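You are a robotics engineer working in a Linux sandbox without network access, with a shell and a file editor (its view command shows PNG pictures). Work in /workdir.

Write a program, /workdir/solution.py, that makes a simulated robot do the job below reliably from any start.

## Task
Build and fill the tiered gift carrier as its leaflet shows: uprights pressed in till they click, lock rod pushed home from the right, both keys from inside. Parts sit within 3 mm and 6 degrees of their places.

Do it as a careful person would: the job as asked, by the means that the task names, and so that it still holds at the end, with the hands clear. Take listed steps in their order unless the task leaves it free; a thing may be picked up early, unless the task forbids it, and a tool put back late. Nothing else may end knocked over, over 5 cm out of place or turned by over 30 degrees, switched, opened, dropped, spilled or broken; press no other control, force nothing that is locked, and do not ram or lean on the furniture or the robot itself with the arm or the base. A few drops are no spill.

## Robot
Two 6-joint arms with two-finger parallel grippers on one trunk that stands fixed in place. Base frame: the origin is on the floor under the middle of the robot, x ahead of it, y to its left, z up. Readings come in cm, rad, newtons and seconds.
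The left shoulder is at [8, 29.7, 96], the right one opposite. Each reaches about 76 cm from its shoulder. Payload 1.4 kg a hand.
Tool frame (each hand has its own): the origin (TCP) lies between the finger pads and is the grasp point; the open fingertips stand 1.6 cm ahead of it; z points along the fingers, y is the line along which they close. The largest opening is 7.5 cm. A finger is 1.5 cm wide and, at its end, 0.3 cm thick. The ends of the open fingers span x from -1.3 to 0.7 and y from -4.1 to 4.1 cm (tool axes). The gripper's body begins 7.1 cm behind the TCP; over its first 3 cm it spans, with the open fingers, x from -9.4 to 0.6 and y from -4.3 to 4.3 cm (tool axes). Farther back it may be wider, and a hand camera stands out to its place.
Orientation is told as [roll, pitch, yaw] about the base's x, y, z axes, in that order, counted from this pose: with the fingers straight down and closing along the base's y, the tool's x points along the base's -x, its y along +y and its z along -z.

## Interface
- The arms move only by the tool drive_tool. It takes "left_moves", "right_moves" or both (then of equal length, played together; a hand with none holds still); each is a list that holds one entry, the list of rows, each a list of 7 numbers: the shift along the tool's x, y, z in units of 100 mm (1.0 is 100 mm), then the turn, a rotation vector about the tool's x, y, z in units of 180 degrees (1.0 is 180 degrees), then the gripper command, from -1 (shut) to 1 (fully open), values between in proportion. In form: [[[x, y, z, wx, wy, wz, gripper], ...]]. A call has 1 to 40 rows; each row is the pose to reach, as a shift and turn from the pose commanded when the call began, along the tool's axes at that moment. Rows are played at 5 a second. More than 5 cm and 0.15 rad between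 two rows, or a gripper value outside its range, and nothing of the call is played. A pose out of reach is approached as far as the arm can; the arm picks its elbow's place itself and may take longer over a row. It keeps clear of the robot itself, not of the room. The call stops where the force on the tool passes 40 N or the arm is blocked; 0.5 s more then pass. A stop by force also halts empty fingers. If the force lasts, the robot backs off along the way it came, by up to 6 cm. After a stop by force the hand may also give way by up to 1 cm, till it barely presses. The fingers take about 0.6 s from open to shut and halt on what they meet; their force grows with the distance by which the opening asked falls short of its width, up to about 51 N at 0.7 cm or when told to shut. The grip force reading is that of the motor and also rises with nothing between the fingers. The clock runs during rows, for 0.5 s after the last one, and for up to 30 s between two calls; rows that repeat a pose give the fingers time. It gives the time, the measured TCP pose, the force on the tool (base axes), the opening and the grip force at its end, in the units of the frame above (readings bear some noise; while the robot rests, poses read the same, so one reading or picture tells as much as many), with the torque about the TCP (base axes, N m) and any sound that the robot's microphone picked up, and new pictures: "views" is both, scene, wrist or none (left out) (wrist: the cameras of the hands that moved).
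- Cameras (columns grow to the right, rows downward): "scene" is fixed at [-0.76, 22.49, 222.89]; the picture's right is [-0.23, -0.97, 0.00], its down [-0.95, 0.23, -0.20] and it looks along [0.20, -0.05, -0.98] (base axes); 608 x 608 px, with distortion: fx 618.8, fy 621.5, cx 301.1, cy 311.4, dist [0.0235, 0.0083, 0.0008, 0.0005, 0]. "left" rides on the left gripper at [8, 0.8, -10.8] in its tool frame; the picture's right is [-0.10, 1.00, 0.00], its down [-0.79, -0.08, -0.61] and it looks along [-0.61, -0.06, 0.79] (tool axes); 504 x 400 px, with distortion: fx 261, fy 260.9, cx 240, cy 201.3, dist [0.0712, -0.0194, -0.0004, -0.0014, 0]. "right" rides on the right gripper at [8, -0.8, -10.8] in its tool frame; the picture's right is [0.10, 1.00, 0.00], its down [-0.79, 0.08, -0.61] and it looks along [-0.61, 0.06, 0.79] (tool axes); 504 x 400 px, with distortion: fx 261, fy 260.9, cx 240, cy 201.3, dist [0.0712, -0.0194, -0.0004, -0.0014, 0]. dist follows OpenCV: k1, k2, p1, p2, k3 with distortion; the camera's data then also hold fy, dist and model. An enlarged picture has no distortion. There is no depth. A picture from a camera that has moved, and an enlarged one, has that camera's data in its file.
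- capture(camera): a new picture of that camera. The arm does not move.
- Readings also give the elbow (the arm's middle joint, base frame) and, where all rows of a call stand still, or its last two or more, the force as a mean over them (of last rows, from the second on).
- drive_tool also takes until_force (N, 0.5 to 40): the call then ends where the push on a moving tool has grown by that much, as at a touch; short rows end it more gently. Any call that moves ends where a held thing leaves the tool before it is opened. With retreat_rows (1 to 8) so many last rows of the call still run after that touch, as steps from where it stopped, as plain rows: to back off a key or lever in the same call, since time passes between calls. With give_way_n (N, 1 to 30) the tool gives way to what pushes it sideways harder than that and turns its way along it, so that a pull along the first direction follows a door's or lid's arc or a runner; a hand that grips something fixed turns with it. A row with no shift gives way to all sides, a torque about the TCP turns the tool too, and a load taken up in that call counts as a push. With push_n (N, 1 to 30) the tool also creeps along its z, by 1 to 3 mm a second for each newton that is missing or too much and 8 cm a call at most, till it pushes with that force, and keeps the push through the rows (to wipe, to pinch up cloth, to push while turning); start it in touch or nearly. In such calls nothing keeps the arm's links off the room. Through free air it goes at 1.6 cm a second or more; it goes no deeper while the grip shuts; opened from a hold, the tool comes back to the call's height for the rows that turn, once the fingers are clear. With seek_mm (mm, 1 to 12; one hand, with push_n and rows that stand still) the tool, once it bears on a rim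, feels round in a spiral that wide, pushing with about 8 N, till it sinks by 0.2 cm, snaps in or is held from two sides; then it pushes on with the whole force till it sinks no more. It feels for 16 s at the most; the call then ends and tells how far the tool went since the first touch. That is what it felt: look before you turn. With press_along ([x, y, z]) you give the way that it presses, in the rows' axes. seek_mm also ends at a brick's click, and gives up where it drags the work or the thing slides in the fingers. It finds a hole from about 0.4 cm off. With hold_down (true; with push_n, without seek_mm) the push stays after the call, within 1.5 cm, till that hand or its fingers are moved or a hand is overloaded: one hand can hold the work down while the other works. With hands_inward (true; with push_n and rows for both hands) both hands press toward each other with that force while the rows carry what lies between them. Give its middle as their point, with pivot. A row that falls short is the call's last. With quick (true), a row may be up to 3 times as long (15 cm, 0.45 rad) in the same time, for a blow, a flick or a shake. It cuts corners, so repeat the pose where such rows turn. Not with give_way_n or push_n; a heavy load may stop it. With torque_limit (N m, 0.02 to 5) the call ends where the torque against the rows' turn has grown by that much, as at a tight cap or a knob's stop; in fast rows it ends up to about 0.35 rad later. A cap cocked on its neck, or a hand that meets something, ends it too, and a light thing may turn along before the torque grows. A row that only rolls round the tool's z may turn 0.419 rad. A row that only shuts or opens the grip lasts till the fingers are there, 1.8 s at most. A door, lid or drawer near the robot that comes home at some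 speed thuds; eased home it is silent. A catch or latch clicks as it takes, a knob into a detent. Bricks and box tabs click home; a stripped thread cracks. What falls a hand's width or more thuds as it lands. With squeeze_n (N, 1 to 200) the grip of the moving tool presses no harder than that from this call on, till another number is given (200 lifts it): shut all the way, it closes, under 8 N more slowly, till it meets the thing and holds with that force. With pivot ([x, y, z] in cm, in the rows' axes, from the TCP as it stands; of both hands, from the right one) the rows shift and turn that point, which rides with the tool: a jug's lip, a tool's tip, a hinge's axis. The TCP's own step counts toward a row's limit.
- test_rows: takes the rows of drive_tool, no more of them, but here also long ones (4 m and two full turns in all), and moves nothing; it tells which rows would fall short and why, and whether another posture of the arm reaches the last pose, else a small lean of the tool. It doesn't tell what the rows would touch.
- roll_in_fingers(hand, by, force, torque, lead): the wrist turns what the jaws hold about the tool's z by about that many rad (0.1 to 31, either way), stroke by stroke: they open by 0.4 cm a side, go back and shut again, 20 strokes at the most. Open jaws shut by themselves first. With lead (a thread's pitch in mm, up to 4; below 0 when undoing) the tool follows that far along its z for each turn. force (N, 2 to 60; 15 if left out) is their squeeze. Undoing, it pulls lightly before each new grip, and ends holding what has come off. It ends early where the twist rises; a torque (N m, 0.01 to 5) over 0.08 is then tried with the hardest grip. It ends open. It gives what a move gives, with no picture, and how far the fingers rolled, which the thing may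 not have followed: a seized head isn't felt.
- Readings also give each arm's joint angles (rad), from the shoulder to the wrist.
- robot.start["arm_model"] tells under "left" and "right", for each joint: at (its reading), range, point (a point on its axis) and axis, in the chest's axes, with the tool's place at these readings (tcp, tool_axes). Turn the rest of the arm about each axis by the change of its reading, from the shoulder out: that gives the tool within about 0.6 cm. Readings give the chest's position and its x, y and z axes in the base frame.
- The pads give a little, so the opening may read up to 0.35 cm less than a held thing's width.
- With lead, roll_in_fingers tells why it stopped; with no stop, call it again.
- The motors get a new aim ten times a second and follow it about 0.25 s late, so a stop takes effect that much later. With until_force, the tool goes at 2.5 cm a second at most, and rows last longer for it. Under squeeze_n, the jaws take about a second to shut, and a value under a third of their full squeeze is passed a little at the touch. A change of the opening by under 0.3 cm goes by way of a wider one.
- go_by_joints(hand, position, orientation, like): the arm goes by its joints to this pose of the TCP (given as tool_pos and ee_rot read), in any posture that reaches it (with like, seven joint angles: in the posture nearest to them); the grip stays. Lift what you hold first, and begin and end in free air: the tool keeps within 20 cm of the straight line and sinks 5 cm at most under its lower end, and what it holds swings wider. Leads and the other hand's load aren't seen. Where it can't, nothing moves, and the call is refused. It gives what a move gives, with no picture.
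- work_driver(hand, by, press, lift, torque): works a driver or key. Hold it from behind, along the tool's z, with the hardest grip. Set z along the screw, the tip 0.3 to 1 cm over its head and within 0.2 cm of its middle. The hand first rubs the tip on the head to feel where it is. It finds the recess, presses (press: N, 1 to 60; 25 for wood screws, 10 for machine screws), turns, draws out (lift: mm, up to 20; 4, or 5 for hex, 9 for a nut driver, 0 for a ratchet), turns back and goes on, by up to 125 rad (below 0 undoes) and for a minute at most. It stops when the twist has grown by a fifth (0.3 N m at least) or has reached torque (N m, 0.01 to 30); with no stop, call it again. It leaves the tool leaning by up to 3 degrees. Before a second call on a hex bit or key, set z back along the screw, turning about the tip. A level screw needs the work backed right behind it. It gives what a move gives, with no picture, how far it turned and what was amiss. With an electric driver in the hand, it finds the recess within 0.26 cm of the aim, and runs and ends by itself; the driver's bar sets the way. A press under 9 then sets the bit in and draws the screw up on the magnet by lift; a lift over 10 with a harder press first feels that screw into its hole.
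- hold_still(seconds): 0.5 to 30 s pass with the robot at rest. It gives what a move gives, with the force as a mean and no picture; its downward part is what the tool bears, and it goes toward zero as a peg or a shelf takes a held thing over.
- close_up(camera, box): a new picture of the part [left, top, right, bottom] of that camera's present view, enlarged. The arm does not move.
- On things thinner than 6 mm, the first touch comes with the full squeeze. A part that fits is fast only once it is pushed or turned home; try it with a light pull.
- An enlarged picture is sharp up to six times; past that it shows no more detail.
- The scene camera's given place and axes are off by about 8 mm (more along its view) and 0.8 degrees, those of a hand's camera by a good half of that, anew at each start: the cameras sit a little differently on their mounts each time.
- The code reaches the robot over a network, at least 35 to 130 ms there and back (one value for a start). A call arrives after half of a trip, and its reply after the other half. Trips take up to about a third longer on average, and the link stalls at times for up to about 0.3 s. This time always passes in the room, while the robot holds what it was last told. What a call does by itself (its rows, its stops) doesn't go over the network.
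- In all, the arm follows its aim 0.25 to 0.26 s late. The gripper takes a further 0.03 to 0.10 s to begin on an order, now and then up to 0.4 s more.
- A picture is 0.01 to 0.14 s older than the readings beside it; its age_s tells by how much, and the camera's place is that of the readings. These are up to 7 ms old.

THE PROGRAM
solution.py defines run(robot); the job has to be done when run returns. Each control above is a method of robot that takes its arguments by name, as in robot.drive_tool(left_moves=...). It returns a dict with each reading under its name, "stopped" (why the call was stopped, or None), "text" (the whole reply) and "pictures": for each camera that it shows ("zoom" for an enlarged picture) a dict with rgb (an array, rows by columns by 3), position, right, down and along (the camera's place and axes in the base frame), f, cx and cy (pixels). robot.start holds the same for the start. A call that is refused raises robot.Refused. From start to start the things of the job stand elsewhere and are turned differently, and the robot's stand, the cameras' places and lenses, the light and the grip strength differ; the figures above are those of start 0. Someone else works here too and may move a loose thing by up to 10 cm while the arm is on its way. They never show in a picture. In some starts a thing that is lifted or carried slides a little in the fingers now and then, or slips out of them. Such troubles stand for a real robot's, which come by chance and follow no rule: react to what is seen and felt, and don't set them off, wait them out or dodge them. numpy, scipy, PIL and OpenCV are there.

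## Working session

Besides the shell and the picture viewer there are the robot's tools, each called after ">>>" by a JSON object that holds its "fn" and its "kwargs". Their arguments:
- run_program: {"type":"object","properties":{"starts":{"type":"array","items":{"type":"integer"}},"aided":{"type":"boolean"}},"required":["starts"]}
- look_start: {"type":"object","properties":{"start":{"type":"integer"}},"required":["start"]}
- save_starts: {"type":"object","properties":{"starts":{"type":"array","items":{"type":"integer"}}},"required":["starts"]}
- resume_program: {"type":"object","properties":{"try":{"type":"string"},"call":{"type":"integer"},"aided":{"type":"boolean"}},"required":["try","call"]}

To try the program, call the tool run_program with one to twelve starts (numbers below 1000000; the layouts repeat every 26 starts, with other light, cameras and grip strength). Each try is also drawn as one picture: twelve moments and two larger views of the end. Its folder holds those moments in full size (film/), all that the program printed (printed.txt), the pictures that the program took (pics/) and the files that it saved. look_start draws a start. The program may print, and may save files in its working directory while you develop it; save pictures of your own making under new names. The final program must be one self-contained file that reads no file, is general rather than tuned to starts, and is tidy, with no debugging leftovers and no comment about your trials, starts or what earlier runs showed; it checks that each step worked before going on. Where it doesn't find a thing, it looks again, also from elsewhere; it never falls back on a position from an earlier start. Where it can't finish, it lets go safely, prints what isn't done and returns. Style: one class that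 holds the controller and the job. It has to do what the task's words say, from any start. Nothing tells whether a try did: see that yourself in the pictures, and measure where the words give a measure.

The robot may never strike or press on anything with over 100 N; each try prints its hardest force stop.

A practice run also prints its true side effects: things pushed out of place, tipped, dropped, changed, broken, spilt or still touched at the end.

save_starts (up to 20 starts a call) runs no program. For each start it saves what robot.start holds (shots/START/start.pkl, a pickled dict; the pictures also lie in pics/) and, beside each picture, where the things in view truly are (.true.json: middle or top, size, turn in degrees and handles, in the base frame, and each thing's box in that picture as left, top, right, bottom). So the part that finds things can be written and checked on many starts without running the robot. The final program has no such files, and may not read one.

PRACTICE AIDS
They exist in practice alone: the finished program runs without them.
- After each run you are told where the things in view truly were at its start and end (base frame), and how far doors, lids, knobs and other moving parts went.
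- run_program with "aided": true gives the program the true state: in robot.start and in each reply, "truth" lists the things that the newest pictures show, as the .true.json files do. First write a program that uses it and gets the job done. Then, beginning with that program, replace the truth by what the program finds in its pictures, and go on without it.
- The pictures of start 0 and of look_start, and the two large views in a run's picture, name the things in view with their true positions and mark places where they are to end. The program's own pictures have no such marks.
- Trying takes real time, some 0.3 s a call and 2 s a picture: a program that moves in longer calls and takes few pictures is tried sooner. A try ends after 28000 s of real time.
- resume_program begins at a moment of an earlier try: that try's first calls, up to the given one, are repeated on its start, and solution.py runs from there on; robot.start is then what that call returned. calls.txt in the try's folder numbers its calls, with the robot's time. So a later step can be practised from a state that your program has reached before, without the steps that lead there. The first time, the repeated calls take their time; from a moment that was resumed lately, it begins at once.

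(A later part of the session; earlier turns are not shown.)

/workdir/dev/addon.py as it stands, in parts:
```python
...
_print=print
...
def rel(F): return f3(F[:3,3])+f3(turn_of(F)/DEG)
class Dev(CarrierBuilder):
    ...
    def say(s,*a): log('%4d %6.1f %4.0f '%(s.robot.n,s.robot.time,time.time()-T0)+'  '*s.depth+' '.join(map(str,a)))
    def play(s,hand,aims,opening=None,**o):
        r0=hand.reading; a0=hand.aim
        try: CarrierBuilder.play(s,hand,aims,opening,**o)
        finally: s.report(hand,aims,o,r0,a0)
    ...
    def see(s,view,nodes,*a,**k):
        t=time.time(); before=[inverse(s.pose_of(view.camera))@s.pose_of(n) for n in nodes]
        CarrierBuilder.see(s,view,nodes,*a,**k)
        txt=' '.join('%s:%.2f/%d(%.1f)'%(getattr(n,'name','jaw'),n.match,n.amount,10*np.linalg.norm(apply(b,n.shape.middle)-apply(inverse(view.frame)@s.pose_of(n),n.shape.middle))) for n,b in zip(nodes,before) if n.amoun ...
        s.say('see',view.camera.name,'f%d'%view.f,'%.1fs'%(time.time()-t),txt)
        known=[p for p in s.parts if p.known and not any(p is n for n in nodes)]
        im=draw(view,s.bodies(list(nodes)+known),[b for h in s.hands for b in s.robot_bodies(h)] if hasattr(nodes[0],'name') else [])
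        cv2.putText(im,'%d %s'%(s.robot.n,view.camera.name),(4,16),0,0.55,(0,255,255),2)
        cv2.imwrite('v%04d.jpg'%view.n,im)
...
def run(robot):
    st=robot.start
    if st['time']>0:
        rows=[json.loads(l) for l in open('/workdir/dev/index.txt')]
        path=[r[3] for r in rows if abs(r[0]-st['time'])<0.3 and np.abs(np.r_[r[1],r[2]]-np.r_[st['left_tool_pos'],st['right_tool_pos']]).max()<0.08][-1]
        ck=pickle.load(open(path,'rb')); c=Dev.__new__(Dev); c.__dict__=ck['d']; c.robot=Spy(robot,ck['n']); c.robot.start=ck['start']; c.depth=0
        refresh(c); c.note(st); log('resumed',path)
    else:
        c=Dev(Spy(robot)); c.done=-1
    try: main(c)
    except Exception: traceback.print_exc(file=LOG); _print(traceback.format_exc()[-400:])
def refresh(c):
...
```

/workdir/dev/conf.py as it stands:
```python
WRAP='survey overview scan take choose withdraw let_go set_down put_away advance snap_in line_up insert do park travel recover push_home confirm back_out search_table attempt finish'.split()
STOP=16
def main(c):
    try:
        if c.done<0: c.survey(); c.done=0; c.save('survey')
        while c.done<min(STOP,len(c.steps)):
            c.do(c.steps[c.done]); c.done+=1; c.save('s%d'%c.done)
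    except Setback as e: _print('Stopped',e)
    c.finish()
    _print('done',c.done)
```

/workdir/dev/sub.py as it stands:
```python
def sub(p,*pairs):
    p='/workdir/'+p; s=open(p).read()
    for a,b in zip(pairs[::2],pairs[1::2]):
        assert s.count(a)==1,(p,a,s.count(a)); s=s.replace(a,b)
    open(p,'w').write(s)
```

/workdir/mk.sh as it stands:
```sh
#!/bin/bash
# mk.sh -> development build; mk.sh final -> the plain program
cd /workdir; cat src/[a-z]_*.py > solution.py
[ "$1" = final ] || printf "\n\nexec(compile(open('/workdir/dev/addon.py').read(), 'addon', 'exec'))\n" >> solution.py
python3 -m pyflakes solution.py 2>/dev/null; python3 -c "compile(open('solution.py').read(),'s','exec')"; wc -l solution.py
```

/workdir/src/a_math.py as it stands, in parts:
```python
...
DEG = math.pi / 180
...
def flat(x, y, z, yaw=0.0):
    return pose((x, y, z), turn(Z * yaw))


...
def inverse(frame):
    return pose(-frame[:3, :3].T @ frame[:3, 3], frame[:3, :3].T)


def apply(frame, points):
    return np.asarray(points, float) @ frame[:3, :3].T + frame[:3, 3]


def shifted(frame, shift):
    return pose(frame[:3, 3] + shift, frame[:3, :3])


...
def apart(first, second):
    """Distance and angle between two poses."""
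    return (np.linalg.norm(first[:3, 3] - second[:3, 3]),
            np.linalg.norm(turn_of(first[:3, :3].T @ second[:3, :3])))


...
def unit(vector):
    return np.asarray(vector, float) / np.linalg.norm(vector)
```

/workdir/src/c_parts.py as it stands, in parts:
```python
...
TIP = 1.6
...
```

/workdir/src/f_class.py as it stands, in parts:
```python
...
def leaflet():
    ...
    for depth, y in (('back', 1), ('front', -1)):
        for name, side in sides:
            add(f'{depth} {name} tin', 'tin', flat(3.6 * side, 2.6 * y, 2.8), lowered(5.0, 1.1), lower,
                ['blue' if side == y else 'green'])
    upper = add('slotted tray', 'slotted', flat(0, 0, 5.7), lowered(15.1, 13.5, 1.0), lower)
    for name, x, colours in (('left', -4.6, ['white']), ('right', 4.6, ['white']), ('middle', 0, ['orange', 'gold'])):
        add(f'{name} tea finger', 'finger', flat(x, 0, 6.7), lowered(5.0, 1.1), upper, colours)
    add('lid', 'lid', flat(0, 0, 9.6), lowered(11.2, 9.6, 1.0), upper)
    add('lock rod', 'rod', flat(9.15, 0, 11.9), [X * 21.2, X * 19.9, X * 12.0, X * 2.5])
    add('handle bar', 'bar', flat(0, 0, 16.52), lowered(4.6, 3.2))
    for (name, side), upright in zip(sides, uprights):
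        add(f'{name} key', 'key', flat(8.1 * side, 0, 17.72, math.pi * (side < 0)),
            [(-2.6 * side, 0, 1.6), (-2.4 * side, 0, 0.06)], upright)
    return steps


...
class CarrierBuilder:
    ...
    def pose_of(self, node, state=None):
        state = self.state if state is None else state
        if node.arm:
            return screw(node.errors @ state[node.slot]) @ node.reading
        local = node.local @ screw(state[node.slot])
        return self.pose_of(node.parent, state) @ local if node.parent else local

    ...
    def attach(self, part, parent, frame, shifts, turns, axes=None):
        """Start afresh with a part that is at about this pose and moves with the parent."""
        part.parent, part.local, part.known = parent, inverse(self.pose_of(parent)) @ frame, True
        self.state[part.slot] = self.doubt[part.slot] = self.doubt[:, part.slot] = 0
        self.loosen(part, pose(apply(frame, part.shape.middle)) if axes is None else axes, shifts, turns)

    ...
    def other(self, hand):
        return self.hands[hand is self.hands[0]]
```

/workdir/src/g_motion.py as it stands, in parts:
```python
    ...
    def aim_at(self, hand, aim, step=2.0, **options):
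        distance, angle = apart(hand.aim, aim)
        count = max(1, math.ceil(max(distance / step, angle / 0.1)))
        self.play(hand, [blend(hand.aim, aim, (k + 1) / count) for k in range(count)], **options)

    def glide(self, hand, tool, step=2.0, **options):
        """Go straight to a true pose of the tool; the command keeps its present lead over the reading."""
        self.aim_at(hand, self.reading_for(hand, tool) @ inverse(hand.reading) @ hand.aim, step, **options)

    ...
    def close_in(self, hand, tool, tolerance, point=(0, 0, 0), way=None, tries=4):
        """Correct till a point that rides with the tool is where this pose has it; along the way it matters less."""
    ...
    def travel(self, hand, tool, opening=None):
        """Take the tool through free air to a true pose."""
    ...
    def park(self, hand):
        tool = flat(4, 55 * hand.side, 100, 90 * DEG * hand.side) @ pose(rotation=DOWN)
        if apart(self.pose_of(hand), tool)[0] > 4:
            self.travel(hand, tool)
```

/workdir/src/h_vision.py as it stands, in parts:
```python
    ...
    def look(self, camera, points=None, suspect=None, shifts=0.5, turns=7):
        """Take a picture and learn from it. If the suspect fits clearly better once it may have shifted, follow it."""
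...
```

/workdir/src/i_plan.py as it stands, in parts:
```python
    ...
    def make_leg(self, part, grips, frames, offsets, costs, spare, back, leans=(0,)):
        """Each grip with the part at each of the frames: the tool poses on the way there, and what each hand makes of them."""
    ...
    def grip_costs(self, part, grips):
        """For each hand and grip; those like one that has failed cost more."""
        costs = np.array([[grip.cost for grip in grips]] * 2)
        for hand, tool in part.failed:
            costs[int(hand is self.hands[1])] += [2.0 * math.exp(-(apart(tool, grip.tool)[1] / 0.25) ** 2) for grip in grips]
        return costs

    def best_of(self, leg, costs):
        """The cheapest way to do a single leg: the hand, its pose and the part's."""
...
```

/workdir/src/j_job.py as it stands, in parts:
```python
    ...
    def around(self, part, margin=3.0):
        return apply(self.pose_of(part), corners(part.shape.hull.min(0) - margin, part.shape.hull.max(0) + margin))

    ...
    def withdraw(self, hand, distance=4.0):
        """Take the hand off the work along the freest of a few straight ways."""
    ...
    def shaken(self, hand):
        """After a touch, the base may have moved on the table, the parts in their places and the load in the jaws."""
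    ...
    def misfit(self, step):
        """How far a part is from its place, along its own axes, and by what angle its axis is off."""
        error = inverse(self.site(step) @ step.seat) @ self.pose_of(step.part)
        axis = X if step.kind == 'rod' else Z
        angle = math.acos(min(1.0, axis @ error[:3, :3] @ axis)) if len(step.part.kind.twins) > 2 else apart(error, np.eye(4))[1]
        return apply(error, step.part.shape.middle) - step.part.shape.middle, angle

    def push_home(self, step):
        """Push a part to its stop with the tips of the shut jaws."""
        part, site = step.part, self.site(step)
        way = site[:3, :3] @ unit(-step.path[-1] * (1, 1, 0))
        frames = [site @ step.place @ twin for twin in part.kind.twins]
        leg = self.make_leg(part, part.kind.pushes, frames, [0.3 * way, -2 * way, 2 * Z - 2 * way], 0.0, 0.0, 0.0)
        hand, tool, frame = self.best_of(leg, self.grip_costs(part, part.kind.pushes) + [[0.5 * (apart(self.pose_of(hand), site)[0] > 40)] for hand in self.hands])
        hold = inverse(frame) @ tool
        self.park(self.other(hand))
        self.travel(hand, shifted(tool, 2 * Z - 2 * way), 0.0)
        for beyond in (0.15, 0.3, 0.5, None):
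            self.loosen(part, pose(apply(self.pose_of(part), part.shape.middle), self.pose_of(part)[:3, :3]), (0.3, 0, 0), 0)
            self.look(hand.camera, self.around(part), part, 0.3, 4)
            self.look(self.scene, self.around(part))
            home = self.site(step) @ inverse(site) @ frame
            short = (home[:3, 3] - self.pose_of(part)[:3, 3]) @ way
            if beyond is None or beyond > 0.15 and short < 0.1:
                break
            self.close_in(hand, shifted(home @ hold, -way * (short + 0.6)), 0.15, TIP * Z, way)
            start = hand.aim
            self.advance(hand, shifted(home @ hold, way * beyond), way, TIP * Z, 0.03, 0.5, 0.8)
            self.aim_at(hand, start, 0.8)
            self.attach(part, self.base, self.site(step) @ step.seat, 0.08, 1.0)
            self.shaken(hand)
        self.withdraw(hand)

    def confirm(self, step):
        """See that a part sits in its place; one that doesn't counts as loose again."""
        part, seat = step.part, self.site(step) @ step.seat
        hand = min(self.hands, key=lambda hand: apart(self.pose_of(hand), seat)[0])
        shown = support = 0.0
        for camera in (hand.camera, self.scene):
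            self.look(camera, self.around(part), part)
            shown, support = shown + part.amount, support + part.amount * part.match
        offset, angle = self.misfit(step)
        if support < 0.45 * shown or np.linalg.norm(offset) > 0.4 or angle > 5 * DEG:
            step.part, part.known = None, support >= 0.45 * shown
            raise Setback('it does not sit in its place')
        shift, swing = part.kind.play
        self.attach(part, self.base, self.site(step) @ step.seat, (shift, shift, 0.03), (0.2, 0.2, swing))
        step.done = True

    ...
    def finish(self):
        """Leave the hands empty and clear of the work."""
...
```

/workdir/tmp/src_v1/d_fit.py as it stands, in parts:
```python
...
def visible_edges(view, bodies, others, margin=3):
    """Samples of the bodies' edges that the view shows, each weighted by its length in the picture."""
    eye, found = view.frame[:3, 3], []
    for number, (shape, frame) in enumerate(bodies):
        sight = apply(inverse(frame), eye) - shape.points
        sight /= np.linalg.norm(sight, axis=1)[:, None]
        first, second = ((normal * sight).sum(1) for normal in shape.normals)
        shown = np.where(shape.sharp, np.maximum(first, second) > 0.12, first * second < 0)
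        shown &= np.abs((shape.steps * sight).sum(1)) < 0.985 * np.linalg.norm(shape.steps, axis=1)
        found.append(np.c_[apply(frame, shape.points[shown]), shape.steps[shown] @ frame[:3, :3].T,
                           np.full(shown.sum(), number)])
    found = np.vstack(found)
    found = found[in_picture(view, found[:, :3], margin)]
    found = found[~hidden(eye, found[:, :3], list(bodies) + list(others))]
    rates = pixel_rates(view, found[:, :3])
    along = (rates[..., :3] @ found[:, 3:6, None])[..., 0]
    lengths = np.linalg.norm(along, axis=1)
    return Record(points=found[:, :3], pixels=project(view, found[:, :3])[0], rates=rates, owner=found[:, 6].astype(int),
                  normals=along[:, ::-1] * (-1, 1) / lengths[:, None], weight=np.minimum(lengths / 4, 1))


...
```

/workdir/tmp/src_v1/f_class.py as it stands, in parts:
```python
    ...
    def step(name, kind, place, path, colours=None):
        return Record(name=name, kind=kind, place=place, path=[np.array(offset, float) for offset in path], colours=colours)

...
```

>>> {"fn": "resume_program", "kwargs": {"try": "018_start1", "call": 432, "aided": true}}

```text
start 1: the program ran to its end; ended at 968 s after 254 calls; force stops 0; side effects: none; picture: runs/020_start1/film.png
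truly, at the start (base frame, cm): carrier base middle [45.4, -11.0, 75.2], turned -87.0 degrees; round-welled tray middle [43.4, 13.0, 76.2], turned -87.0 degrees; slotted tray middle [45.7, -32.9, 76.2], turned 1.0 degrees; little tea tin middle [44.9, 29.5, 75.3], turned -175.0 degrees; little tea tin middle [39.8, 39.4, 75.3], turned -145.0 degrees; little tea tin middle [32.3, 14.2, 75.3], turned -136.0 degrees; little tea tin middle [65.3, 34.8, 75.3], turned -110.0 degrees; wrapped tea finger middle [44.3, -49.9, 75.1], turned -156.0 degrees; wrapped tea finger middle [45.4, -60.3, 75.1], turned -60.0 degrees; wrapped tea finger middle [51.8, -48.3, 75.1], turned -8.0 degrees; carrier lid middle [59.1, 15.5, 75.7], turned -82.0 degrees; lock rod middle [59.7, -37.0, 74.5], turned -86.0 degrees; carrier handle bar middle [59.5, -8.3, 74.6], turned -89.0 degrees; brass handle key middle [36.8, -43.0, 74.8], turned -28.0 degrees; brass handle key middle [29.1, -47.7, 74.8], turned -33.0 degrees; carrier upright middle [31.6, -1.3, 74.6], turned -83.0 degrees
truly, at the end (base frame, cm): carrier base middle [45.3, -11.0, 75.2], turned -87.0 degrees; round-welled tray middle [45.3, -10.9, 78.1], turned -87.0 degrees; slotted tray middle [45.4, -10.9, 82.0], turned 93.0 degrees; carrier lid middle [45.3, -11.0, 85.4], turned -87.0 degrees; lock rod middle [45.4, -11.6, 85.8], turned -87.0 degrees; carrier handle bar middle [45.3, -11.0, 91.2], turned -87.0 degrees; brass handle key middle [44.9, -2.5, 92.6], turned 93.0 degrees; brass handle key middle [45.7, -19.5, 92.6], turned -82.0 degrees; carrier upright middle [44.8, -2.3, 84.0], turned 93.0 degrees; carrier upright middle [45.8, -19.6, 84.0], turned 93.0 degrees; long top board middle [35.0, 71.0, 74.6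], turned -90.0 degrees
truly, parts that move: tea cake box left front ear turns from 90 (shut) to 0 (open) degrees: -0 at the start, -0 to -0 on the way, -0 at the end; tea cake box left side turns from 90 (shut) to 0 (open) degrees: 0 at the start, 0 to 0 on the way, 0 at the end
done 16
```

```bash
cd /workdir && V=1 ./sm 020
```

```text
== 020_start1 calls 686 real 326 done 4
432 lock rod: r4.79s/w1.45 >set_down a4 r0.54/w1.45 a5 a6 a4 >push_home a2 a3 a5 = [.15 -.02 -.09].3 
530 handle bar: r1.91/w3.6 a8 = [.07 .04 -.02]1.1 
565 left key: r1.47/w1.4 a3 >push_home a4 a2 = [-.12 -.04 .06]1.7 
615 right key: r2.81/w1.16 a10 >push_home a3 a3 a5 = [-.07 .03 -.05]3.9
```

```bash
cd /workdir && ./lg 020 505 530 | cut -c1-175; ./lg 020 655 686 | grep -v " see " | cut -c1-175
```

```text
resumed /workdir/runs/018_start1/ck_0432_s12.pkl
505 see scene f2035 0.8s base:.98/245(0.3) upright:.82/77(0.2) upright:.94/102(0.4) round:.96/118(0.2) slotted:.82/75(0.2) lid:.97/515(0.6) rod:.87/133(0.1) bar:.98/270(0.0)
506 mv r 2 cmd [-.18 1.33 -2.11] got [-.19 1.38 -2.10] lead [-.13 .02 -.07] F [-0.8 0.2 0.2] op .00/.00 
506 >advance right [45.06 -22.79 86.46] 
507 mv r 1 cmd [-.01 .37 .01] got [-.08 .42 -.02] lead [-.06 -.03 -.04] F [ 0.6 -0.2 0. ] op .00/.00 nose[.42 -.07 -.03][-.01 -.36 .15]
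508 mv r 1 cmd [.04 .43 .03] got [-.12 .44 -.08] lead [.11 -.04 .07] F [ 0.3 0. -1. ] op .00/.00 nose[-.02 -.17 -.11][-.17 .24 .05]
508 <advance True
509 mv r 2 cmd [-.03 -.80 -.04] got [.18 -.87 -.04] lead [-.11 .03 .07] F [ 0.1 -0.9 0.4] op .00/.00 
510 see right f409 0.3s upright:.94/122(1.2) round:.63/8(1.2) slotted:.84/38(1.4) lid:.84/80(1.3) rod:.92/110(2.8) bar:.72/45(1.2)
511 see scene f2035 0.8s base:.98/249(1.1) upright:.86/77(1.1) upright:.95/102(1.2) round:.97/118(1.1) slotted:.85/74(1.1) lid:.97/515(1.1) rod:.88/132(1.0) bar:.98/270(0.0)
512 mv r 1 cmd [.09 -.16 .15] got [-.01 -.18 .04] lead [-.01 .05 .18] F [-0.8 1.1 0.4] op .00/.00 
512 >advance right [45.05 -22.65 86.46] 
513 mv r 1 cmd [.08 .36 .11] got [.02 .22 .09] lead [.05 .19 .20] F [-0.1 0.1 -0.1] op .00/.00 nose[.84 -.07 -.02][.09 -.20 .11]
514 mv r 1 cmd [.04 .57 .02] got [.02 .66 .04] lead [.07 .10 .19] F [ 0.4 -0.8 -0.5] op .00/.00 nose[.18 -.02 .01][-.31 .31 .26]
515 mv r 1 cmd [-.00 .20 -.02] got [.11 .23 .22] lead [-.04 .07 -.05] F [ 0. -0.3 0.6] op .00/.00 nose[-.03 .12 .24][.48 .27 .16]
515 <advance True
516 mv r 2 cmd [-.12 -1.13 -.12] got [-.10 -1.07 -.26] lead [-.06 .01 .09] F [-0.6 0.2 -0.2] op .00/.00 
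517 see right f410 0.3s upright:.92/127(0.2) round:.84/7(0.2) slotted:.82/36(0.1) lid:.82/78(0.2) rod:.92/111(1.7) bar:.93/49(0.7)
518 see scene f2035 0.7s base:.98/250(0.4) upright:.81/77(0.4) upright:.94/101(0.4) round:.95/118(0.5) slotted:.88/62(0.5) lid:.97/514(0.5) rod:.83/133(0.4) bar:.99/270(0.0)
518 >advance right [45.04 -22.44 86.46] 
519 mv r 1 cmd [-.01 .35 .03] got [-.02 .16 .00] lead [-.05 .20 .12] F [-0.1 0. -0.3] op .00/.00 nose[1.07 -.02 -.03][-.12 .11 .28]
520 mv r 1 cmd [-.01 .54 .03] got [-.07 .65 .08] lead [.01 .09 .08] F [ 0.2 -0.5 -0.7] op .00/.00 nose[.44 -.05 .05][.15 -.35 .33]
521 mv r 1 cmd [.03 .45 -.05] got [-.04 .36 -.02] lead [.08 .18 .05] F [-1.7 -1.2 0.1] op .00/.00 nose[.09 -.07 .03][.21 .15 -.09]
522 mv r 1 cmd [.07 .09 -.03] got [.05 .01 -.01] lead [.10 .26 .03] F [-0.9 -0.8 -0.5] op .00/.00 nose[.09 -.02 .02][.20 .01 -.23]
523 mv r 1 cmd [.02 .08 -.02] got [.03 .01 -.01] lead [.09 .33 .02] F [-0.4 -0.2 1.5] op .00/.00 nose[.08 .00 .00][-.15 -.09 -.26]
523 <advance True
524 mv r 2 cmd [-.10 -1.52 .03] got [-.04 -1.19 -.13] lead [.03 .01 .18] F [0.3 0. 1. ] op .00/.00 
525 see right f411 0.2s upright:.94/126(0.7) round:.76/7(0.8) slotted:.80/36(0.8) lid:.82/77(0.7) rod:.94/111(2.4) bar:.95/48(1.0)
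526 see scene f2035 0.8s base:.97/251(0.1) upright:.78/77(0.1) upright:.95/101(0.1) round:.96/118(0.1) slotted:.89/61(0.1) lid:.97/514(0.1) rod:.90/132(0.1) bar:.98/270(0.0)
526 >withdraw right
527 mv r 4 cmd [-3.56 -.29 1.80] got [-3.33 -.27 1.96] lead [-.19 -.01 .02] F [ 1. 0.5 -1.2] op .00/.00 
527 >confirm lock rod
528 see right f420 0.5s base:.10/7(1.0) upright:.98/10(0.9) upright:.94/170(1.0) round:.61/17(0.9) slotted:.73/56(1.0) lid:.92/120(0.9) rod:.94/135(0.8) bar:.95/57(0.8)
529 see scene f2049 0.2s base:.97/251(0.0) upright:.80/77(0.0) upright:.94/102(0.0) round:.96/118(0.0) slotted:.93/58(0.0) lid:.97/514(0.0) rod:.86/133(0.0) bar:.99/264(0.0)
529 misfit [.15 -.02 -.09]0.3
529 DONE lock rod [.15 -.02 -.09]0.3
530 >do handle bar
530 >attempt handle bar
530 >choose handle bar 
530 plan ('right', 'cost 1.91', '', 'w', 3.6, 'z', '[.05 .74 -.67]')
530 >take bar
530 >park left
530 >travel right [59.32 -12.91 79.24] 
resumed /workdir/runs/018_start1/ck_0432_s12.pkl
655 mv r 1 cmd [.03 -.36 .05] got [.00 -.36 -.20] lead [-.09 -.09 -.01] F [ 0.3 -0.4 0.4] op .00/.00 nose[-1.59 -.04 -.25][-.27 .15 -.17]
656 mv r 1 cmd [.07 -.70 .25] got [.11 -.67 .05] lead [-.12 -.12 .19] F [2. 0.8 0.9] op .00/.00 nose[-.92 .03 -.20][-.22 -.08 -.29]
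657 mv r 2 cmd [.02 -.94 .20] got [.02 -.96 .24] lead [-.13 -.10 .14] F [0.3 0. 0.5] op .00/.00 nose[.04 .00 .04][-.01 -.51 .08]
657 <advance True
658 mv r 3 cmd [-.12 2.00 -.50] got [-.35 1.86 -.31] lead [.10 .04 -.04] F [1. 0.7 0.6] op .00/.00 
661 mv r 1 cmd [.21 -.73 .29] got [.23 -.41 .11] lead [.08 -.27 .13] F [2.2 1.7 0.6] op .00/.00 
662 mv r 1 cmd [-.02 -.32 .18] got [.17 -.50 .10] lead [-.11 -.09 .21] F [ 0.5 0.2 -0.9] op .00/.00 
663 mv r 1 cmd [-.19 .18 .08] got [-.10 .17 .15] lead [-.20 -.09 .14] F [2.1 0.6 0.9] op .00/.00 
663 >advance right [45.19 -17.55 94.11] 
664 mv r 1 cmd [-.07 -.37 -.07] got [-.24 -.26 -.02] lead [-.03 -.19 .09] F [0.6 0.5 0.6] op .00/.00 nose[-.93 -.17 .05][-.03 .18 -.13]
665 mv r 1 cmd [.20 -.57 -.05] got [.19 -.69 -.08] lead [-.01 -.08 .11] F [-2. -0.3 -1.5] op .00/.00 nose[-.24 -.03 -.03][-.16 .11 -.18]
666 mv r 1 cmd [.04 -.24 .02] got [.08 -.28 .02] lead [-.06 -.04 .12] F [-0.1 0.7 0.4] op .00/.00 nose[.04 .03 -.00][-.23 .02 -.00]
666 <advance True
667 mv r 2 cmd [-.17 1.18 .10] got [-.30 1.13 .13] lead [.07 .01 .09] F [-0.2 -0.8 0.3] op .00/.00 
670 mv r 1 cmd [.19 .01 -.16] got [.12 -.06 -.01] lead [.14 .09 -.06] F [0.2 0. 0. ] op .00/.00 
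671 mv r 1 cmd [.07 .07 -.15] got [.15 .07 -.10] lead [.06 .09 -.10] F [-0.3 0. 0.4] op .00/.00 
671 >advance right [45.21 -17.75 94.11] 
672 mv r 1 cmd [-.05 -.37 -.05] got [.01 -.19 -.04] lead [-.00 -.09 -.11] F [ 0.2 -0.3 -0.7] op .00/.00 nose[-1.08 .07 .00][-.03 .07 -.14]
673 mv r 1 cmd [-.04 -.54 -.01] got [.00 -.61 -.15] lead [-.04 -.02 .04] F [1.4 0.7 0.1] op .00/.00 nose[-.47 .03 -.14][-.32 -.17 -.38]
674 mv r 1 cmd [-.01 -.49 .14] got [.00 -.45 .01] lead [-.05 -.06 .17] F [1.7 1.1 0.1] op .00/.00 nose[-.03 .01 -.13][-.05 -.26 -.02]
675 mv r 1 cmd [-.00 -.04 .13] got [-.03 .01 .09] lead [-.02 -.11 .22] F [0.5 0. 0.2] op .00/.00 nose[-.06 -.03 -.05][-.06 .06 .29]
676 mv r 1 cmd [.03 -.05 .04] got [.01 -.04 -.04] lead [-.01 -.12 .30] F [ 0.8 0.3 -0.1] op .00/.00 nose[-.02 -.02 -.09][-.06 .06 .12]
676 <advance True
677 mv r 2 cmd [.08 1.49 -.27] got [.10 1.39 .06] lead [-.03 -.02 -.03] F [-2.9 -0.8 -0.6] op .00/.00 
679 >withdraw right
680 mv r 5 cmd [.01 -.02 4.00] got [.06 -.05 3.82] lead [-.08 .01 .15] F [-0.3 -0.2 -0.5] op .00/.00 
680 >confirm right key
682 misfit [-.07 .03 -.05]3.9
682 DONE right key [-.07 .03 -.05]3.9
683 >finish
683 >park left
683 >park right
683 >travel right [4.00 -55.00 100.00]
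686 mv r 45 cmd [-41.79 -39.41 1.89] got [-41.85 -39.54 1.91] lead [-.02 .12 .11] F [ 1.2 -1.3 1. ] op .00/.00 
```

```bash
cd /workdir && python3 - <<'E'
s=open('src/j_job.py').read()
a=s.index('    def push_home'); b=s.index('    def confirm')
s=s[:a]+'''    def nudge(self, hand, start, end, way, press):
        """Move the fingertips from one pose to another and on along the way, till the command leads by `press`."""
        self.close_in(hand, shifted(start, -0.6 * way), 0.15, TIP * Z, way)
        free, length = hand.aim, max((end[:3, 3] - start[:3, 3]) @ way, 0.0)
        for _ in range(12):
            gone = (self.pose_of(hand)[:3, 3] - end[:3, 3]) @ way
            if (hand.aim[:3, 3] - hand.reading[:3, 3]) @ way > press or gone > 1.2:
                break
            line = end if gone > -0.5 * length else start
            self.glide(hand, shifted(line, way * ((self.pose_of(hand)[:3, 3] - line[:3, 3]) @ way + 0.35)), 0.8)
        self.aim_at(hand, free, 0.8)

    def push_home(self, step):
        """Push a part to its stop with the tips of the shut jaws."""
        part, site = step.part, self.site(step)
        way = site[:3, :3] @ unit(-step.path[-1] * (1, 1, 0))
        frames = [site @ step.place @ twin for twin in part.kind.twins]
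        leg = self.make_leg(part, part.kind.pushes, frames, [0.3 * way, -2 * way, 2 * Z - 2 * way], 0.0, 0.0, 0.0)
        parked = [[0.5 * (apart(self.pose_of(hand), site)[0] > 40)] for hand in self.hands]
        hand, tool, _ = self.best_of(leg, self.grip_costs(part, part.kind.pushes) + parked)
        tool, back = inverse(site) @ tool, part.shape.middle + inverse(site @ step.seat)[:3, :3] @ -way * part.shape.radius
        self.park(self.other(hand))
        self.travel(hand, shifted(site @ tool, 2 * Z - 2 * way), 0.0)
        for press in PRESS:
            self.look(hand.camera, self.around(part), part, 0.3, 4)
            self.look(self.scene, self.around(part))
            offset, angle = self.misfit(step)
            if press is None or press > 0.7 and np.linalg.norm(offset[:2]) < 0.12 and angle < 2.5 * DEG and len(PRESS) < 6:
                break
            site = self.site(step)
            self.nudge(hand, shifted(site @ tool, apply(self.pose_of(part), back) - apply(site @ step.seat, back)), site @ tool, way, press)
            self.attach(part, self.base, site @ step.seat, (0.2, 0.06, 0.06), (0.5, 0.5, 0.2 + 1.5 * part.kind.play[1]), site @ step.seat)
            self.shaken(hand)
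        self.withdraw(hand)

'''+s[b:]
open('src/j_job.py','w').write(s)
E
cp dev/conf.py dev/conf_full.py; cat >> dev/conf.py <<'E'
PRESS=(0.7,0.9,1.3,1.8,2.2,None)
def main(c):
    for k in (12,15):
        c.push_home(c.steps[k]); c.say('BASE',rel(c.pose_of(c.base)))
    c.finish()
E
./mk.sh; ls runs/020*/ck*
```

```text
1716 solution.py
runs/020_start1/ck_0530_s13.pkl
runs/020_start1/ck_0565_s14.pkl
runs/020_start1/ck_0615_s15.pkl
runs/020_start1/ck_0683_s16.pkl
```

>>> {"fn": "resume_program", "kwargs": {"try": "020_start1", "call": 683, "aided": true}}

```text
start 1: the program ran to its end; ended at 1084 s after 130 calls; force stops 0; side effects: none; picture: runs/021_start1/film.png
truly, at the start (base frame, cm): carrier base middle [45.4, -11.0, 75.2], turned -87.0 degrees; round-welled tray middle [43.4, 13.0, 76.2], turned -87.0 degrees; slotted tray middle [45.7, -32.9, 76.2], turned 1.0 degrees; little tea tin middle [44.9, 29.5, 75.3], turned -175.0 degrees; little tea tin middle [39.8, 39.4, 75.3], turned -145.0 degrees; little tea tin middle [32.3, 14.2, 75.3], turned -136.0 degrees; little tea tin middle [65.3, 34.8, 75.3], turned -110.0 degrees; wrapped tea finger middle [44.3, -49.9, 75.1], turned -156.0 degrees; wrapped tea finger middle [45.4, -60.3, 75.1], turned -60.0 degrees; wrapped tea finger middle [51.8, -48.3, 75.1], turned -8.0 degrees; carrier lid middle [59.1, 15.5, 75.7], turned -82.0 degrees; lock rod middle [59.7, -37.0, 74.5], turned -86.0 degrees; carrier handle bar middle [59.5, -8.3, 74.6], turned -89.0 degrees; brass handle key middle [36.8, -43.0, 74.8], turned -28.0 degrees; brass handle key middle [29.1, -47.7, 74.8], turned -33.0 degrees; carrier upright middle [31.6, -1.3, 74.6], turned -83.0 degrees
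truly, at the end (base frame, cm): carrier base middle [45.3, -11.0, 75.2], turned -87.0 degrees; round-welled tray middle [45.3, -10.9, 78.1], turned -87.0 degrees; slotted tray middle [45.4, -10.9, 82.0], turned 94.0 degrees; carrier lid middle [45.4, -10.9, 85.3], turned -86.0 degrees; lock rod middle [45.4, -11.6, 85.8], turned -87.0 degrees; carrier handle bar middle [45.3, -11.0, 91.2], turned -87.0 degrees; brass handle key middle [44.9, -2.5, 92.6], turned 93.0 degrees; brass handle key middle [45.7, -19.5, 92.6], turned -85.0 degrees; carrier upright middle [44.8, -2.3, 84.0], turned 93.0 degrees; carrier upright middle [45.8, -19.6, 84.0], turned 93.0 degrees; long top board middle [35.0, 71.0, 74.6], turned -90.0 degrees
truly, parts that move: tea cake box left front ear turns from 90 (shut) to 0 (open) degrees: -0 at the start, -0 to -0 on the way, -0 at the end; tea cake box left side turns from 90 (shut) to 0 (open) degrees: 0 at the start, 0 to 0 on the way, 0 at the end
```

```bash
cd /workdir && ./lg 021 | grep -B2 -E "misfit|BASE|heard|Error" | grep -vE "see (right|left)|^--" | sed -E 's/see scene f[0-9]+ [0-9.]+s (base[^ ]*).*/\1/' | cut -c1-150; ./lg 021 | grep -E " mv " | awk '{print $1,$9,$10,$11,$12,$13,$14,$15,$16,$17,$18,$19,$20,$21}' | sed -n '30,62p'
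```

```text
687 base:.98/266(0.0)
687 misfit [.10 .04 -.06]0.1
696 base:.97/265(0.5)
696 misfit [.11 -.11 -.06]0.5
705 base:.98/265(0.9)
705 misfit [.10 -.08 -.04]0.3
715 base:.97/264(0.9)
715 misfit [.11 -.07 -.04]0.1
726 base:.96/264(0.3)
726 misfit [.09 -.09 -.05]0.0
739 base:.98/258(0.3)
739 misfit [.10 -.09 -.06]0.2
739 >withdraw right
740 mv r 4 cmd [-3.43 -.27 2.03] got [-3.25 -.19 1.97] lead [-.27 .02 -.05] F [ 0.4 -0.4 1.5] op .00/.00 
740 BASE [45.42 -10.95 74.06][-.14 -.07 -86.85]
744 base:.99/30(0.1)
744 misfit [-.06 -.01 .00]3.5
756 base:.99/30(0.4)
756 misfit [-.02 .01 -.02]0.7
768 base:.97/30(0.2)
768 misfit [.02 .18 -.17]2.7
780 base:.99/30(0.3)
780 misfit [-.02 -.01 -.04]0.6
794 base:.99/30(1.0)
794 misfit [-.04 .00 -.03]0.7
809 base:.99/28(0.7)
809 misfit [-.02 .04 -.12]3.0
809 >withdraw right
810 mv r 5 cmd [.01 -.02 4.00] got [-.01 .01 3.62] lead [.05 -.03 .44] F [-1. -0.2 -1.2] op .00/.00 
810 BASE [45.41 -10.98 74.07][-.15 -.06 -86.85]
722 got [.00 .03 -.04] lead [.06 1.52 .72] F [-0.7 -3. -0.4] op
723 got [-.01 .02 .02] lead [.03 1.85 .82] F [-0.7 -3.9 -0.1] op
724 got [.12 -.98 .02] lead [-.10 .00 -.08] F [-0.5 -0.2 1.1] op
727 got [-.08 .08 -.11] lead [-.16 -.03 .05] F [ 0.7 0. -1.
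728 got [-.12 .35 .15] lead [-.13 -.03 .03] F [ 0.7 -0.5 -1.1]
729 got [-.03 .31 .05] lead [-.09 .02 -.04] F [ 0.8 -0.2 -0.2]
730 got [.06 .05 -.01] lead [-.07 .33 -.01] F [ 1. 0.2 -2.9]
731 got [.00 .10 -.01] lead [-.07 .58 .02] F [-0.4 -1.4 0.4] op
732 got [.01 .02 -.03] lead [-.08 .92 .08] F [-1.2 -3.2 2. ]
733 got [.02 .02 .00] lead [-.12 1.25 .15] F [-2. -3.2 0.3] op
734 got [.04 .03 .03] lead [-.20 1.57 .19] F [-1.3 -3.8 0.1] op
735 got [.00 .03 -.02] lead [-.30 1.88 .25] F [-3.2 -3.9 0.1] op
736 got [.00 .03 .02] lead [-.40 2.19 .29] F [-0.9 -5.1 0.6] op
737 got [-.06 -1.07 -.02] lead [-.08 .10 -.11] F [ 1.7 0.5 -1.
740 got [-3.25 -.19 1.97] lead [-.27 .02 -.05] F [ 0.4 -0.4 1.5]
742 got [3.54 8.97 7.68] lead [-.16 -.06 -.22] F [0.3 0.3 0. ]
745 got [-.32 -1.40 -2.64] lead [-.07 -.07 .06] F [0.9 0.9 0.4] op
746 got [.01 -.08 .04] lead [.01 -.01 .32] F [-0.1 0.4 -1.2] op
747 got [.05 -.05 .40] lead [.04 .10 .17] F [ 1.8 -0.3 1.
748 got [.03 -.11 -.08] lead [.07 -.14 .11] F [-3. -1.3 -0.9] op
749 got [.12 -.38 .02] lead [-.01 -.12 .03] F [ 0.3 -0.1 0.6]
750 got [-.04 -.39 -.11] lead [-.03 -.09 .05] F [ 1. 0.6 -0.6]
751 got [.06 -.17 .00] lead [.04 -.26 .09] F [1.1 0.6 0.5] op
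752 got [.02 -.04 .01] lead [.11 -.58 .11] F [ 0.5 1.4 -0.4]
753 got [.04 -.05 .00] lead [.13 -.88 .14] F [0.1 1.7 1.1] op
754 got [-.35 1.11 .10] lead [.16 .13 .23] F [-0.3 0.5 -0.1] op
757 got [.44 .17 .19] lead [.06 .10 -.03] F [-1.7 -0.6 -1.1] op
758 got [-.08 .03 -.19] lead [.04 .03 -.09] F [-2.1 -1.3 -0.9] op
759 got [.02 -.23 -.06] lead [.02 -.09 -.09] F [ 0. 0.6 -0.7]
760 got [.06 -.41 -.11] lead [-.05 -.04 .01] F [1.2 0.7 0.9] op
761 got [-.04 -.40 -.04] lead [-.06 .00 .15] F [2.9 0.7 0. ]
762 got [.01 -.11 .13] lead [-.08 -.24 .18] F [1.7 1.6 0.9] op
763 got [-.05 -.08 .03] lead [-.05 -.52 .18] F [0.9 1.7 0.5] op
```

```bash
cd /workdir && python3 - <<'E'
exec(open('dev/sub.py').read())
sub('src/j_job.py',"for press in PRESS:","for press in (0.9, 1.2, 1.2, 1.5, None):","press > 0.7 and np.linalg.norm(offset[:2]) < 0.12 and angle < 2.5 * DEG and len(PRESS) < 6","press > 1 and np.linalg.norm(offset[:2]) < 0.15 and angle < 2.5 * DEG")
sub('src/f_class.py',"flat(9.15, 0, 11.9), [X * 21.2, X * 19.9, X * 12.0, X * 2.5]","flat(9.28, 0, 11.9), [X * 21.1, X * 19.8, X * 11.9, X * 2.4]")
E
cp dev/conf_full.py dev/conf.py; ./mk.sh
```

```text
1716 solution.py
```

>>> {"fn": "run_program", "kwargs": {"starts": [0,3,6,8], "aided": true}}

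```text
start 0: the program ran to its end; ended at 18 s after 9 calls; force stops 0; side effects: none; picture: runs/022_start0/film.png
truly, at the start (base frame, cm): carrier base middle [39.2, 11.8, 75.2], turned -101.0 degrees; round-welled tray middle [37.5, 35.0, 76.2], turned -90.0 degrees; slotted tray middle [41.1, -11.0, 76.2], turned -3.0 degrees; little tea tin middle [22.2, 47.7, 75.3], turned 165.0 degrees; little tea tin middle [41.8, 54.0, 75.3], turned 21.0 degrees; little tea tin middle [34.7, 52.7, 75.3], turned -17.0 degrees; little tea tin middle [58.8, 22.0, 75.3], turned 74.0 degrees; wrapped tea finger middle [34.6, -24.1, 75.1], turned -13.0 degrees; wrapped tea finger middle [40.9, -32.7, 75.1], turned -170.0 degrees; wrapped tea finger middle [47.2, -30.5, 75.1], turned -7.0 degrees; carrier lid middle [53.6, 39.7, 75.7], turned -76.0 degrees; lock rod middle [56.5, -14.4, 74.5], turned -99.0 degrees; carrier handle bar middle [52.6, 13.0, 74.6], turned -90.0 degrees; brass handle key middle [26.5, -15.0, 74.8], turned -113.0 degrees; brass handle key middle [40.4, -22.4, 74.8], turned 20.0 degrees; carrier upright middle [26.1, 26.1, 74.6], turned -86.0 degrees
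truly, at the end (base frame, cm): carrier base middle [39.2, 11.8, 75.2], turned -101.0 degrees; round-welled tray middle [37.5, 35.0, 76.2], turned -90.0 degrees; slotted tray middle [41.1, -11.0, 76.2], turned -3.0 degrees; little tea tin middle [22.2, 47.7, 75.3], turned 165.0 degrees; little tea tin middle [41.8, 54.0, 75.3], turned 21.0 degrees; little tea tin middle [34.7, 52.7, 75.3], turned -17.0 degrees; little tea tin middle [58.8, 22.0, 75.3], turned 74.0 degrees; wrapped tea finger middle [34.6, -24.1, 75.1], turned -13.0 degrees; wrapped tea finger middle [40.9, -32.7, 75.1], turned -170.0 degrees; wrapped tea finger middle [47.2, -30.5, 75.1], turned -7.0 degrees; carrier lid middle [53.6, 39.7, 75.7], turned -76.0 degrees; lock rod middle [56.5, -14.4, 74.5], turned -99.0 degrees; carrier handle bar middle [52.6, 13.0, 74.6], turned -90.0 degrees; brass handle key middle [26.5, -15.0, 74.8], turned -113.0 degrees; brass handle key middle [40.4, -22.4, 74.8], turned 20.0 degrees; carrier upright middle [26.1, 26.1, 74.6], turned -86.0 degrees
tion.py", line 504, in visible_edges
    found = np.vstack(found)
    return _nx.concatenate(arrs, 0, dtype=dtype, casting=casting)
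           ~~~~~~~~~~~~~~~^^^^^^^^^^^^^^^^^^^^^^^^^^^^^^^^^^^^^^^
ValueError: need at least one array to concatenate

start 3: the program ran to its end; ended at 23 s after 10 calls; force stops 0; side effects: none; picture: runs/022_start3/film.png
truly, at the start (base frame, cm): carrier base middle [46.3, 6.8, 75.2], turned -94.0 degrees; round-welled tray middle [42.4, 30.2, 76.2], turned -92.0 degrees; slotted tray middle [46.7, -14.9, 76.2], turned -85.0 degrees; little tea tin middle [38.1, 49.8, 75.3], turned 68.0 degrees; little tea tin middle [48.9, 45.4, 75.3], turned -30.0 degrees; little tea tin middle [36.5, 56.5, 75.3], turned -175.0 degrees; little tea tin middle [59.1, 49.8, 75.3], turned 64.0 degrees; wrapped tea finger middle [39.2, -39.9, 75.1], turned -117.0 degrees; wrapped tea finger middle [42.9, -30.0, 75.1], turned 16.0 degrees; wrapped tea finger middle [52.5, -29.6, 75.1], turned -120.0 degrees; carrier lid middle [57.8, 28.9, 75.7], turned -97.0 degrees; lock rod middle [62.5, -16.5, 74.5], turned -93.0 degrees; carrier handle bar middle [58.5, 7.9, 74.6], turned -92.0 degrees; brass handle key middle [36.7, -19.6, 74.8], turned 174.0 degrees; brass handle key middle [30.0, -17.0, 74.8], turned 64.0 degrees; carrier upright middle [31.0, 17.3, 74.6], turned -88.0 degrees
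truly, at the end (base frame, cm): carrier base middle [46.3, 6.8, 75.2], turned -94.0 degrees; round-welled tray middle [42.4, 30.2, 76.2], turned -92.0 degrees; slotted tray middle [46.7, -14.9, 76.2], turned -85.0 degrees; little tea tin middle [38.1, 49.8, 75.3], turned 68.0 degrees; little tea tin middle [48.9, 45.4, 75.3], turned -30.0 degrees; little tea tin middle [36.5, 56.5, 75.3], turned -175.0 degrees; little tea tin middle [59.1, 49.8, 75.3], turned 64.0 degrees; wrapped tea finger middle [39.2, -39.9, 75.1], turned -117.0 degrees; wrapped tea finger middle [42.9, -30.0, 75.1], turned 16.0 degrees; wrapped tea finger middle [52.5, -29.6, 75.1], turned -120.0 degrees; carrier lid middle [57.8, 28.9, 75.7], turned -97.0 degrees; lock rod middle [62.5, -16.5, 74.5], turned -93.0 degrees; carrier handle bar middle [58.5, 7.9, 74.6], turned -92.0 degrees; brass handle key middle [36.7, -19.6, 74.8], turned 174.0 degrees; brass handle key middle [30.0, -17.0, 74.8], turned 64.0 degrees; carrier upright middle [31.0, 17.3, 74.6], turned -88.0 degrees
tion.py", line 504, in visible_edges
    found = np.vstack(found)
    return _nx.concatenate(arrs, 0, dtype=dtype, casting=casting)
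           ~~~~~~~~~~~~~~~^^^^^^^^^^^^^^^^^^^^^^^^^^^^^^^^^^^^^^^
ValueError: need at least one array to concatenate

start 6: the program ran to its end; ended at 19 s after 10 calls; force stops 0; side effects: none; picture: runs/022_start6/film.png
truly, at the start (base frame, cm): carrier base middle [48.2, -5.3, 75.2], turned -86.0 degrees; round-welled tray middle [48.6, 16.0, 76.2], turned -92.0 degrees; slotted tray middle [49.9, -28.7, 76.2], turned -99.0 degrees; little tea tin middle [59.5, 36.1, 75.3], turned -53.0 degrees; little tea tin middle [68.2, 41.2, 75.3], turned -5.0 degrees; little tea tin middle [42.8, 31.0, 75.3], turned 171.0 degrees; little tea tin middle [36.9, 21.4, 75.3], turned -34.0 degrees; wrapped tea finger middle [51.0, -44.7, 75.1], turned -4.0 degrees; wrapped tea finger middle [43.1, -56.0, 75.1], turned -57.0 degrees; wrapped tea finger middle [60.1, -49.1, 75.1], turned 49.0 degrees; carrier lid middle [63.7, 19.8, 75.7], turned -86.0 degrees; lock rod middle [62.1, -32.0, 74.5], turned -92.0 degrees; carrier handle bar middle [64.0, -1.4, 74.6], turned -83.0 degrees; brass handle key middle [35.8, -35.4, 74.8], turned 138.0 degrees; brass handle key middle [44.6, -44.2, 74.8], turned -66.0 degrees; carrier upright middle [35.8, 5.8, 74.6], turned -94.0 degrees
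truly, at the end (base frame, cm): carrier base middle [48.2, -5.3, 75.2], turned -86.0 degrees; round-welled tray middle [48.6, 16.0, 76.2], turned -92.0 degrees; slotted tray middle [49.9, -28.7, 76.2], turned -99.0 degrees; little tea tin middle [59.5, 36.1, 75.3], turned -53.0 degrees; little tea tin middle [68.2, 41.2, 75.3], turned -5.0 degrees; little tea tin middle [42.8, 31.0, 75.3], turned 171.0 degrees; little tea tin middle [36.9, 21.4, 75.3], turned -34.0 degrees; wrapped tea finger middle [51.0, -44.7, 75.1], turned -4.0 degrees; wrapped tea finger middle [43.1, -56.0, 75.1], turned -57.0 degrees; wrapped tea finger middle [60.1, -49.1, 75.1], turned 49.0 degrees; carrier lid middle [63.7, 19.8, 75.7], turned -86.0 degrees; lock rod middle [62.1, -32.0, 74.5], turned -92.0 degrees; carrier handle bar middle [64.0, -1.4, 74.6], turned -83.0 degrees; brass handle key middle [35.8, -35.4, 74.8], turned 138.0 degrees; brass handle key middle [44.6, -44.2, 74.8], turned -66.0 degrees; carrier upright middle [35.8, 5.8, 74.6], turned -94.0 degrees
tion.py", line 504, in visible_edges
    found = np.vstack(found)
    return _nx.concatenate(arrs, 0, dtype=dtype, casting=casting)
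           ~~~~~~~~~~~~~~~^^^^^^^^^^^^^^^^^^^^^^^^^^^^^^^^^^^^^^^
ValueError: need at least one array to concatenate

start 8: the program ran to its end; ended at 17 s after 9 calls; force stops 0; side effects: none; picture: runs/022_start8/film.png
truly, at the start (base frame, cm): carrier base middle [44.7, 4.9, 75.2], turned -92.0 degrees; round-welled tray middle [42.2, 26.9, 76.2], turned -90.0 degrees; slotted tray middle [47.1, -23.6, 76.2], turned 180.0 degrees; little tea tin middle [34.4, 48.6, 75.3], turned 111.0 degrees; little tea tin middle [45.3, 41.7, 75.3], turned -113.0 degrees; little tea tin middle [48.5, 53.6, 75.3], turned -171.0 degrees; little tea tin middle [59.5, 43.9, 75.3], turned -66.0 degrees; wrapped tea finger middle [45.5, -12.5, 75.1], turned -67.0 degrees; wrapped tea finger middle [47.9, -43.2, 75.1], turned -175.0 degrees; wrapped tea finger middle [36.1, -45.0, 75.1], turned -92.0 degrees; carrier lid middle [58.0, 25.5, 75.7], turned -90.0 degrees; lock rod middle [61.5, -23.0, 74.5], turned -86.0 degrees; carrier handle bar middle [60.3, 3.8, 74.6], turned -87.0 degrees; brass handle key middle [47.5, -34.6, 74.8], turned -114.0 degrees; brass handle key middle [32.1, -32.4, 74.8], turned 161.0 degrees; carrier upright middle [31.1, 13.8, 74.6], turned -92.0 degrees
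truly, at the end (base frame, cm): carrier base middle [44.7, 4.9, 75.2], turned -92.0 degrees; round-welled tray middle [42.2, 26.9, 76.2], turned -90.0 degrees; slotted tray middle [47.1, -23.6, 76.2], turned 180.0 degrees; little tea tin middle [34.4, 48.6, 75.3], turned 111.0 degrees; little tea tin middle [45.3, 41.7, 75.3], turned -113.0 degrees; little tea tin middle [48.5, 53.6, 75.3], turned -171.0 degrees; little tea tin middle [59.5, 43.9, 75.3], turned -66.0 degrees; wrapped tea finger middle [45.5, -12.5, 75.1], turned -67.0 degrees; wrapped tea finger middle [47.9, -43.2, 75.1], turned -175.0 degrees; wrapped tea finger middle [36.1, -45.0, 75.1], turned -92.0 degrees; carrier lid middle [58.0, 25.5, 75.7], turned -90.0 degrees; lock rod middle [61.5, -23.0, 74.5], turned -86.0 degrees; carrier handle bar middle [60.3, 3.8, 74.6], turned -87.0 degrees; brass handle key middle [47.5, -34.6, 74.8], turned -114.0 degrees; brass handle key middle [32.1, -32.4, 74.8], turned 161.0 degrees; carrier upright middle [31.1, 13.8, 74.6], turned -92.0 degrees
tion.py", line 504, in visible_edges
    found = np.vstack(found)
    return _nx.concatenate(arrs, 0, dtype=dtype, casting=casting)
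           ~~~~~~~~~~~~~~~^^^^^^^^^^^^^^^^^^^^^^^^^^^^^^^^^^^^^^^
ValueError: need at least one array to concatenate
```

```bash
cd /workdir; ./sm 022
```

```text
== 022_start0 calls 6 real 10 done 0
ValueError: need at least one array to concatenate
== 022_start3 calls 7 real 11 done 0
ValueError: need at least one array to concatenate
== 022_start6 calls 7 real 10 done 0
ValueError: need at least one array to concatenate
== 022_start8 calls 6 real 9 done 0
ValueError: need at least one array to concatenate
```

```bash
cd /workdir && python3 - <<'E'
exec(open('dev/sub.py').read())
sub('src/d_fit.py',"eye, found = view.frame[:3, 3], []","eye, found = view.frame[:3, 3], [np.zeros((0, 7))]")
sub('dev/addon.py',"""        t=time.time(); before=[inv""","""        if not nodes: return
        t=time.time(); before=[inv""","_print(traceback.format_exc()[-400:])","_print(traceback.format_exc()[-150:])")
E
./mk.sh; rm -rf runs/022_*
```

```text
1716 solution.py
```

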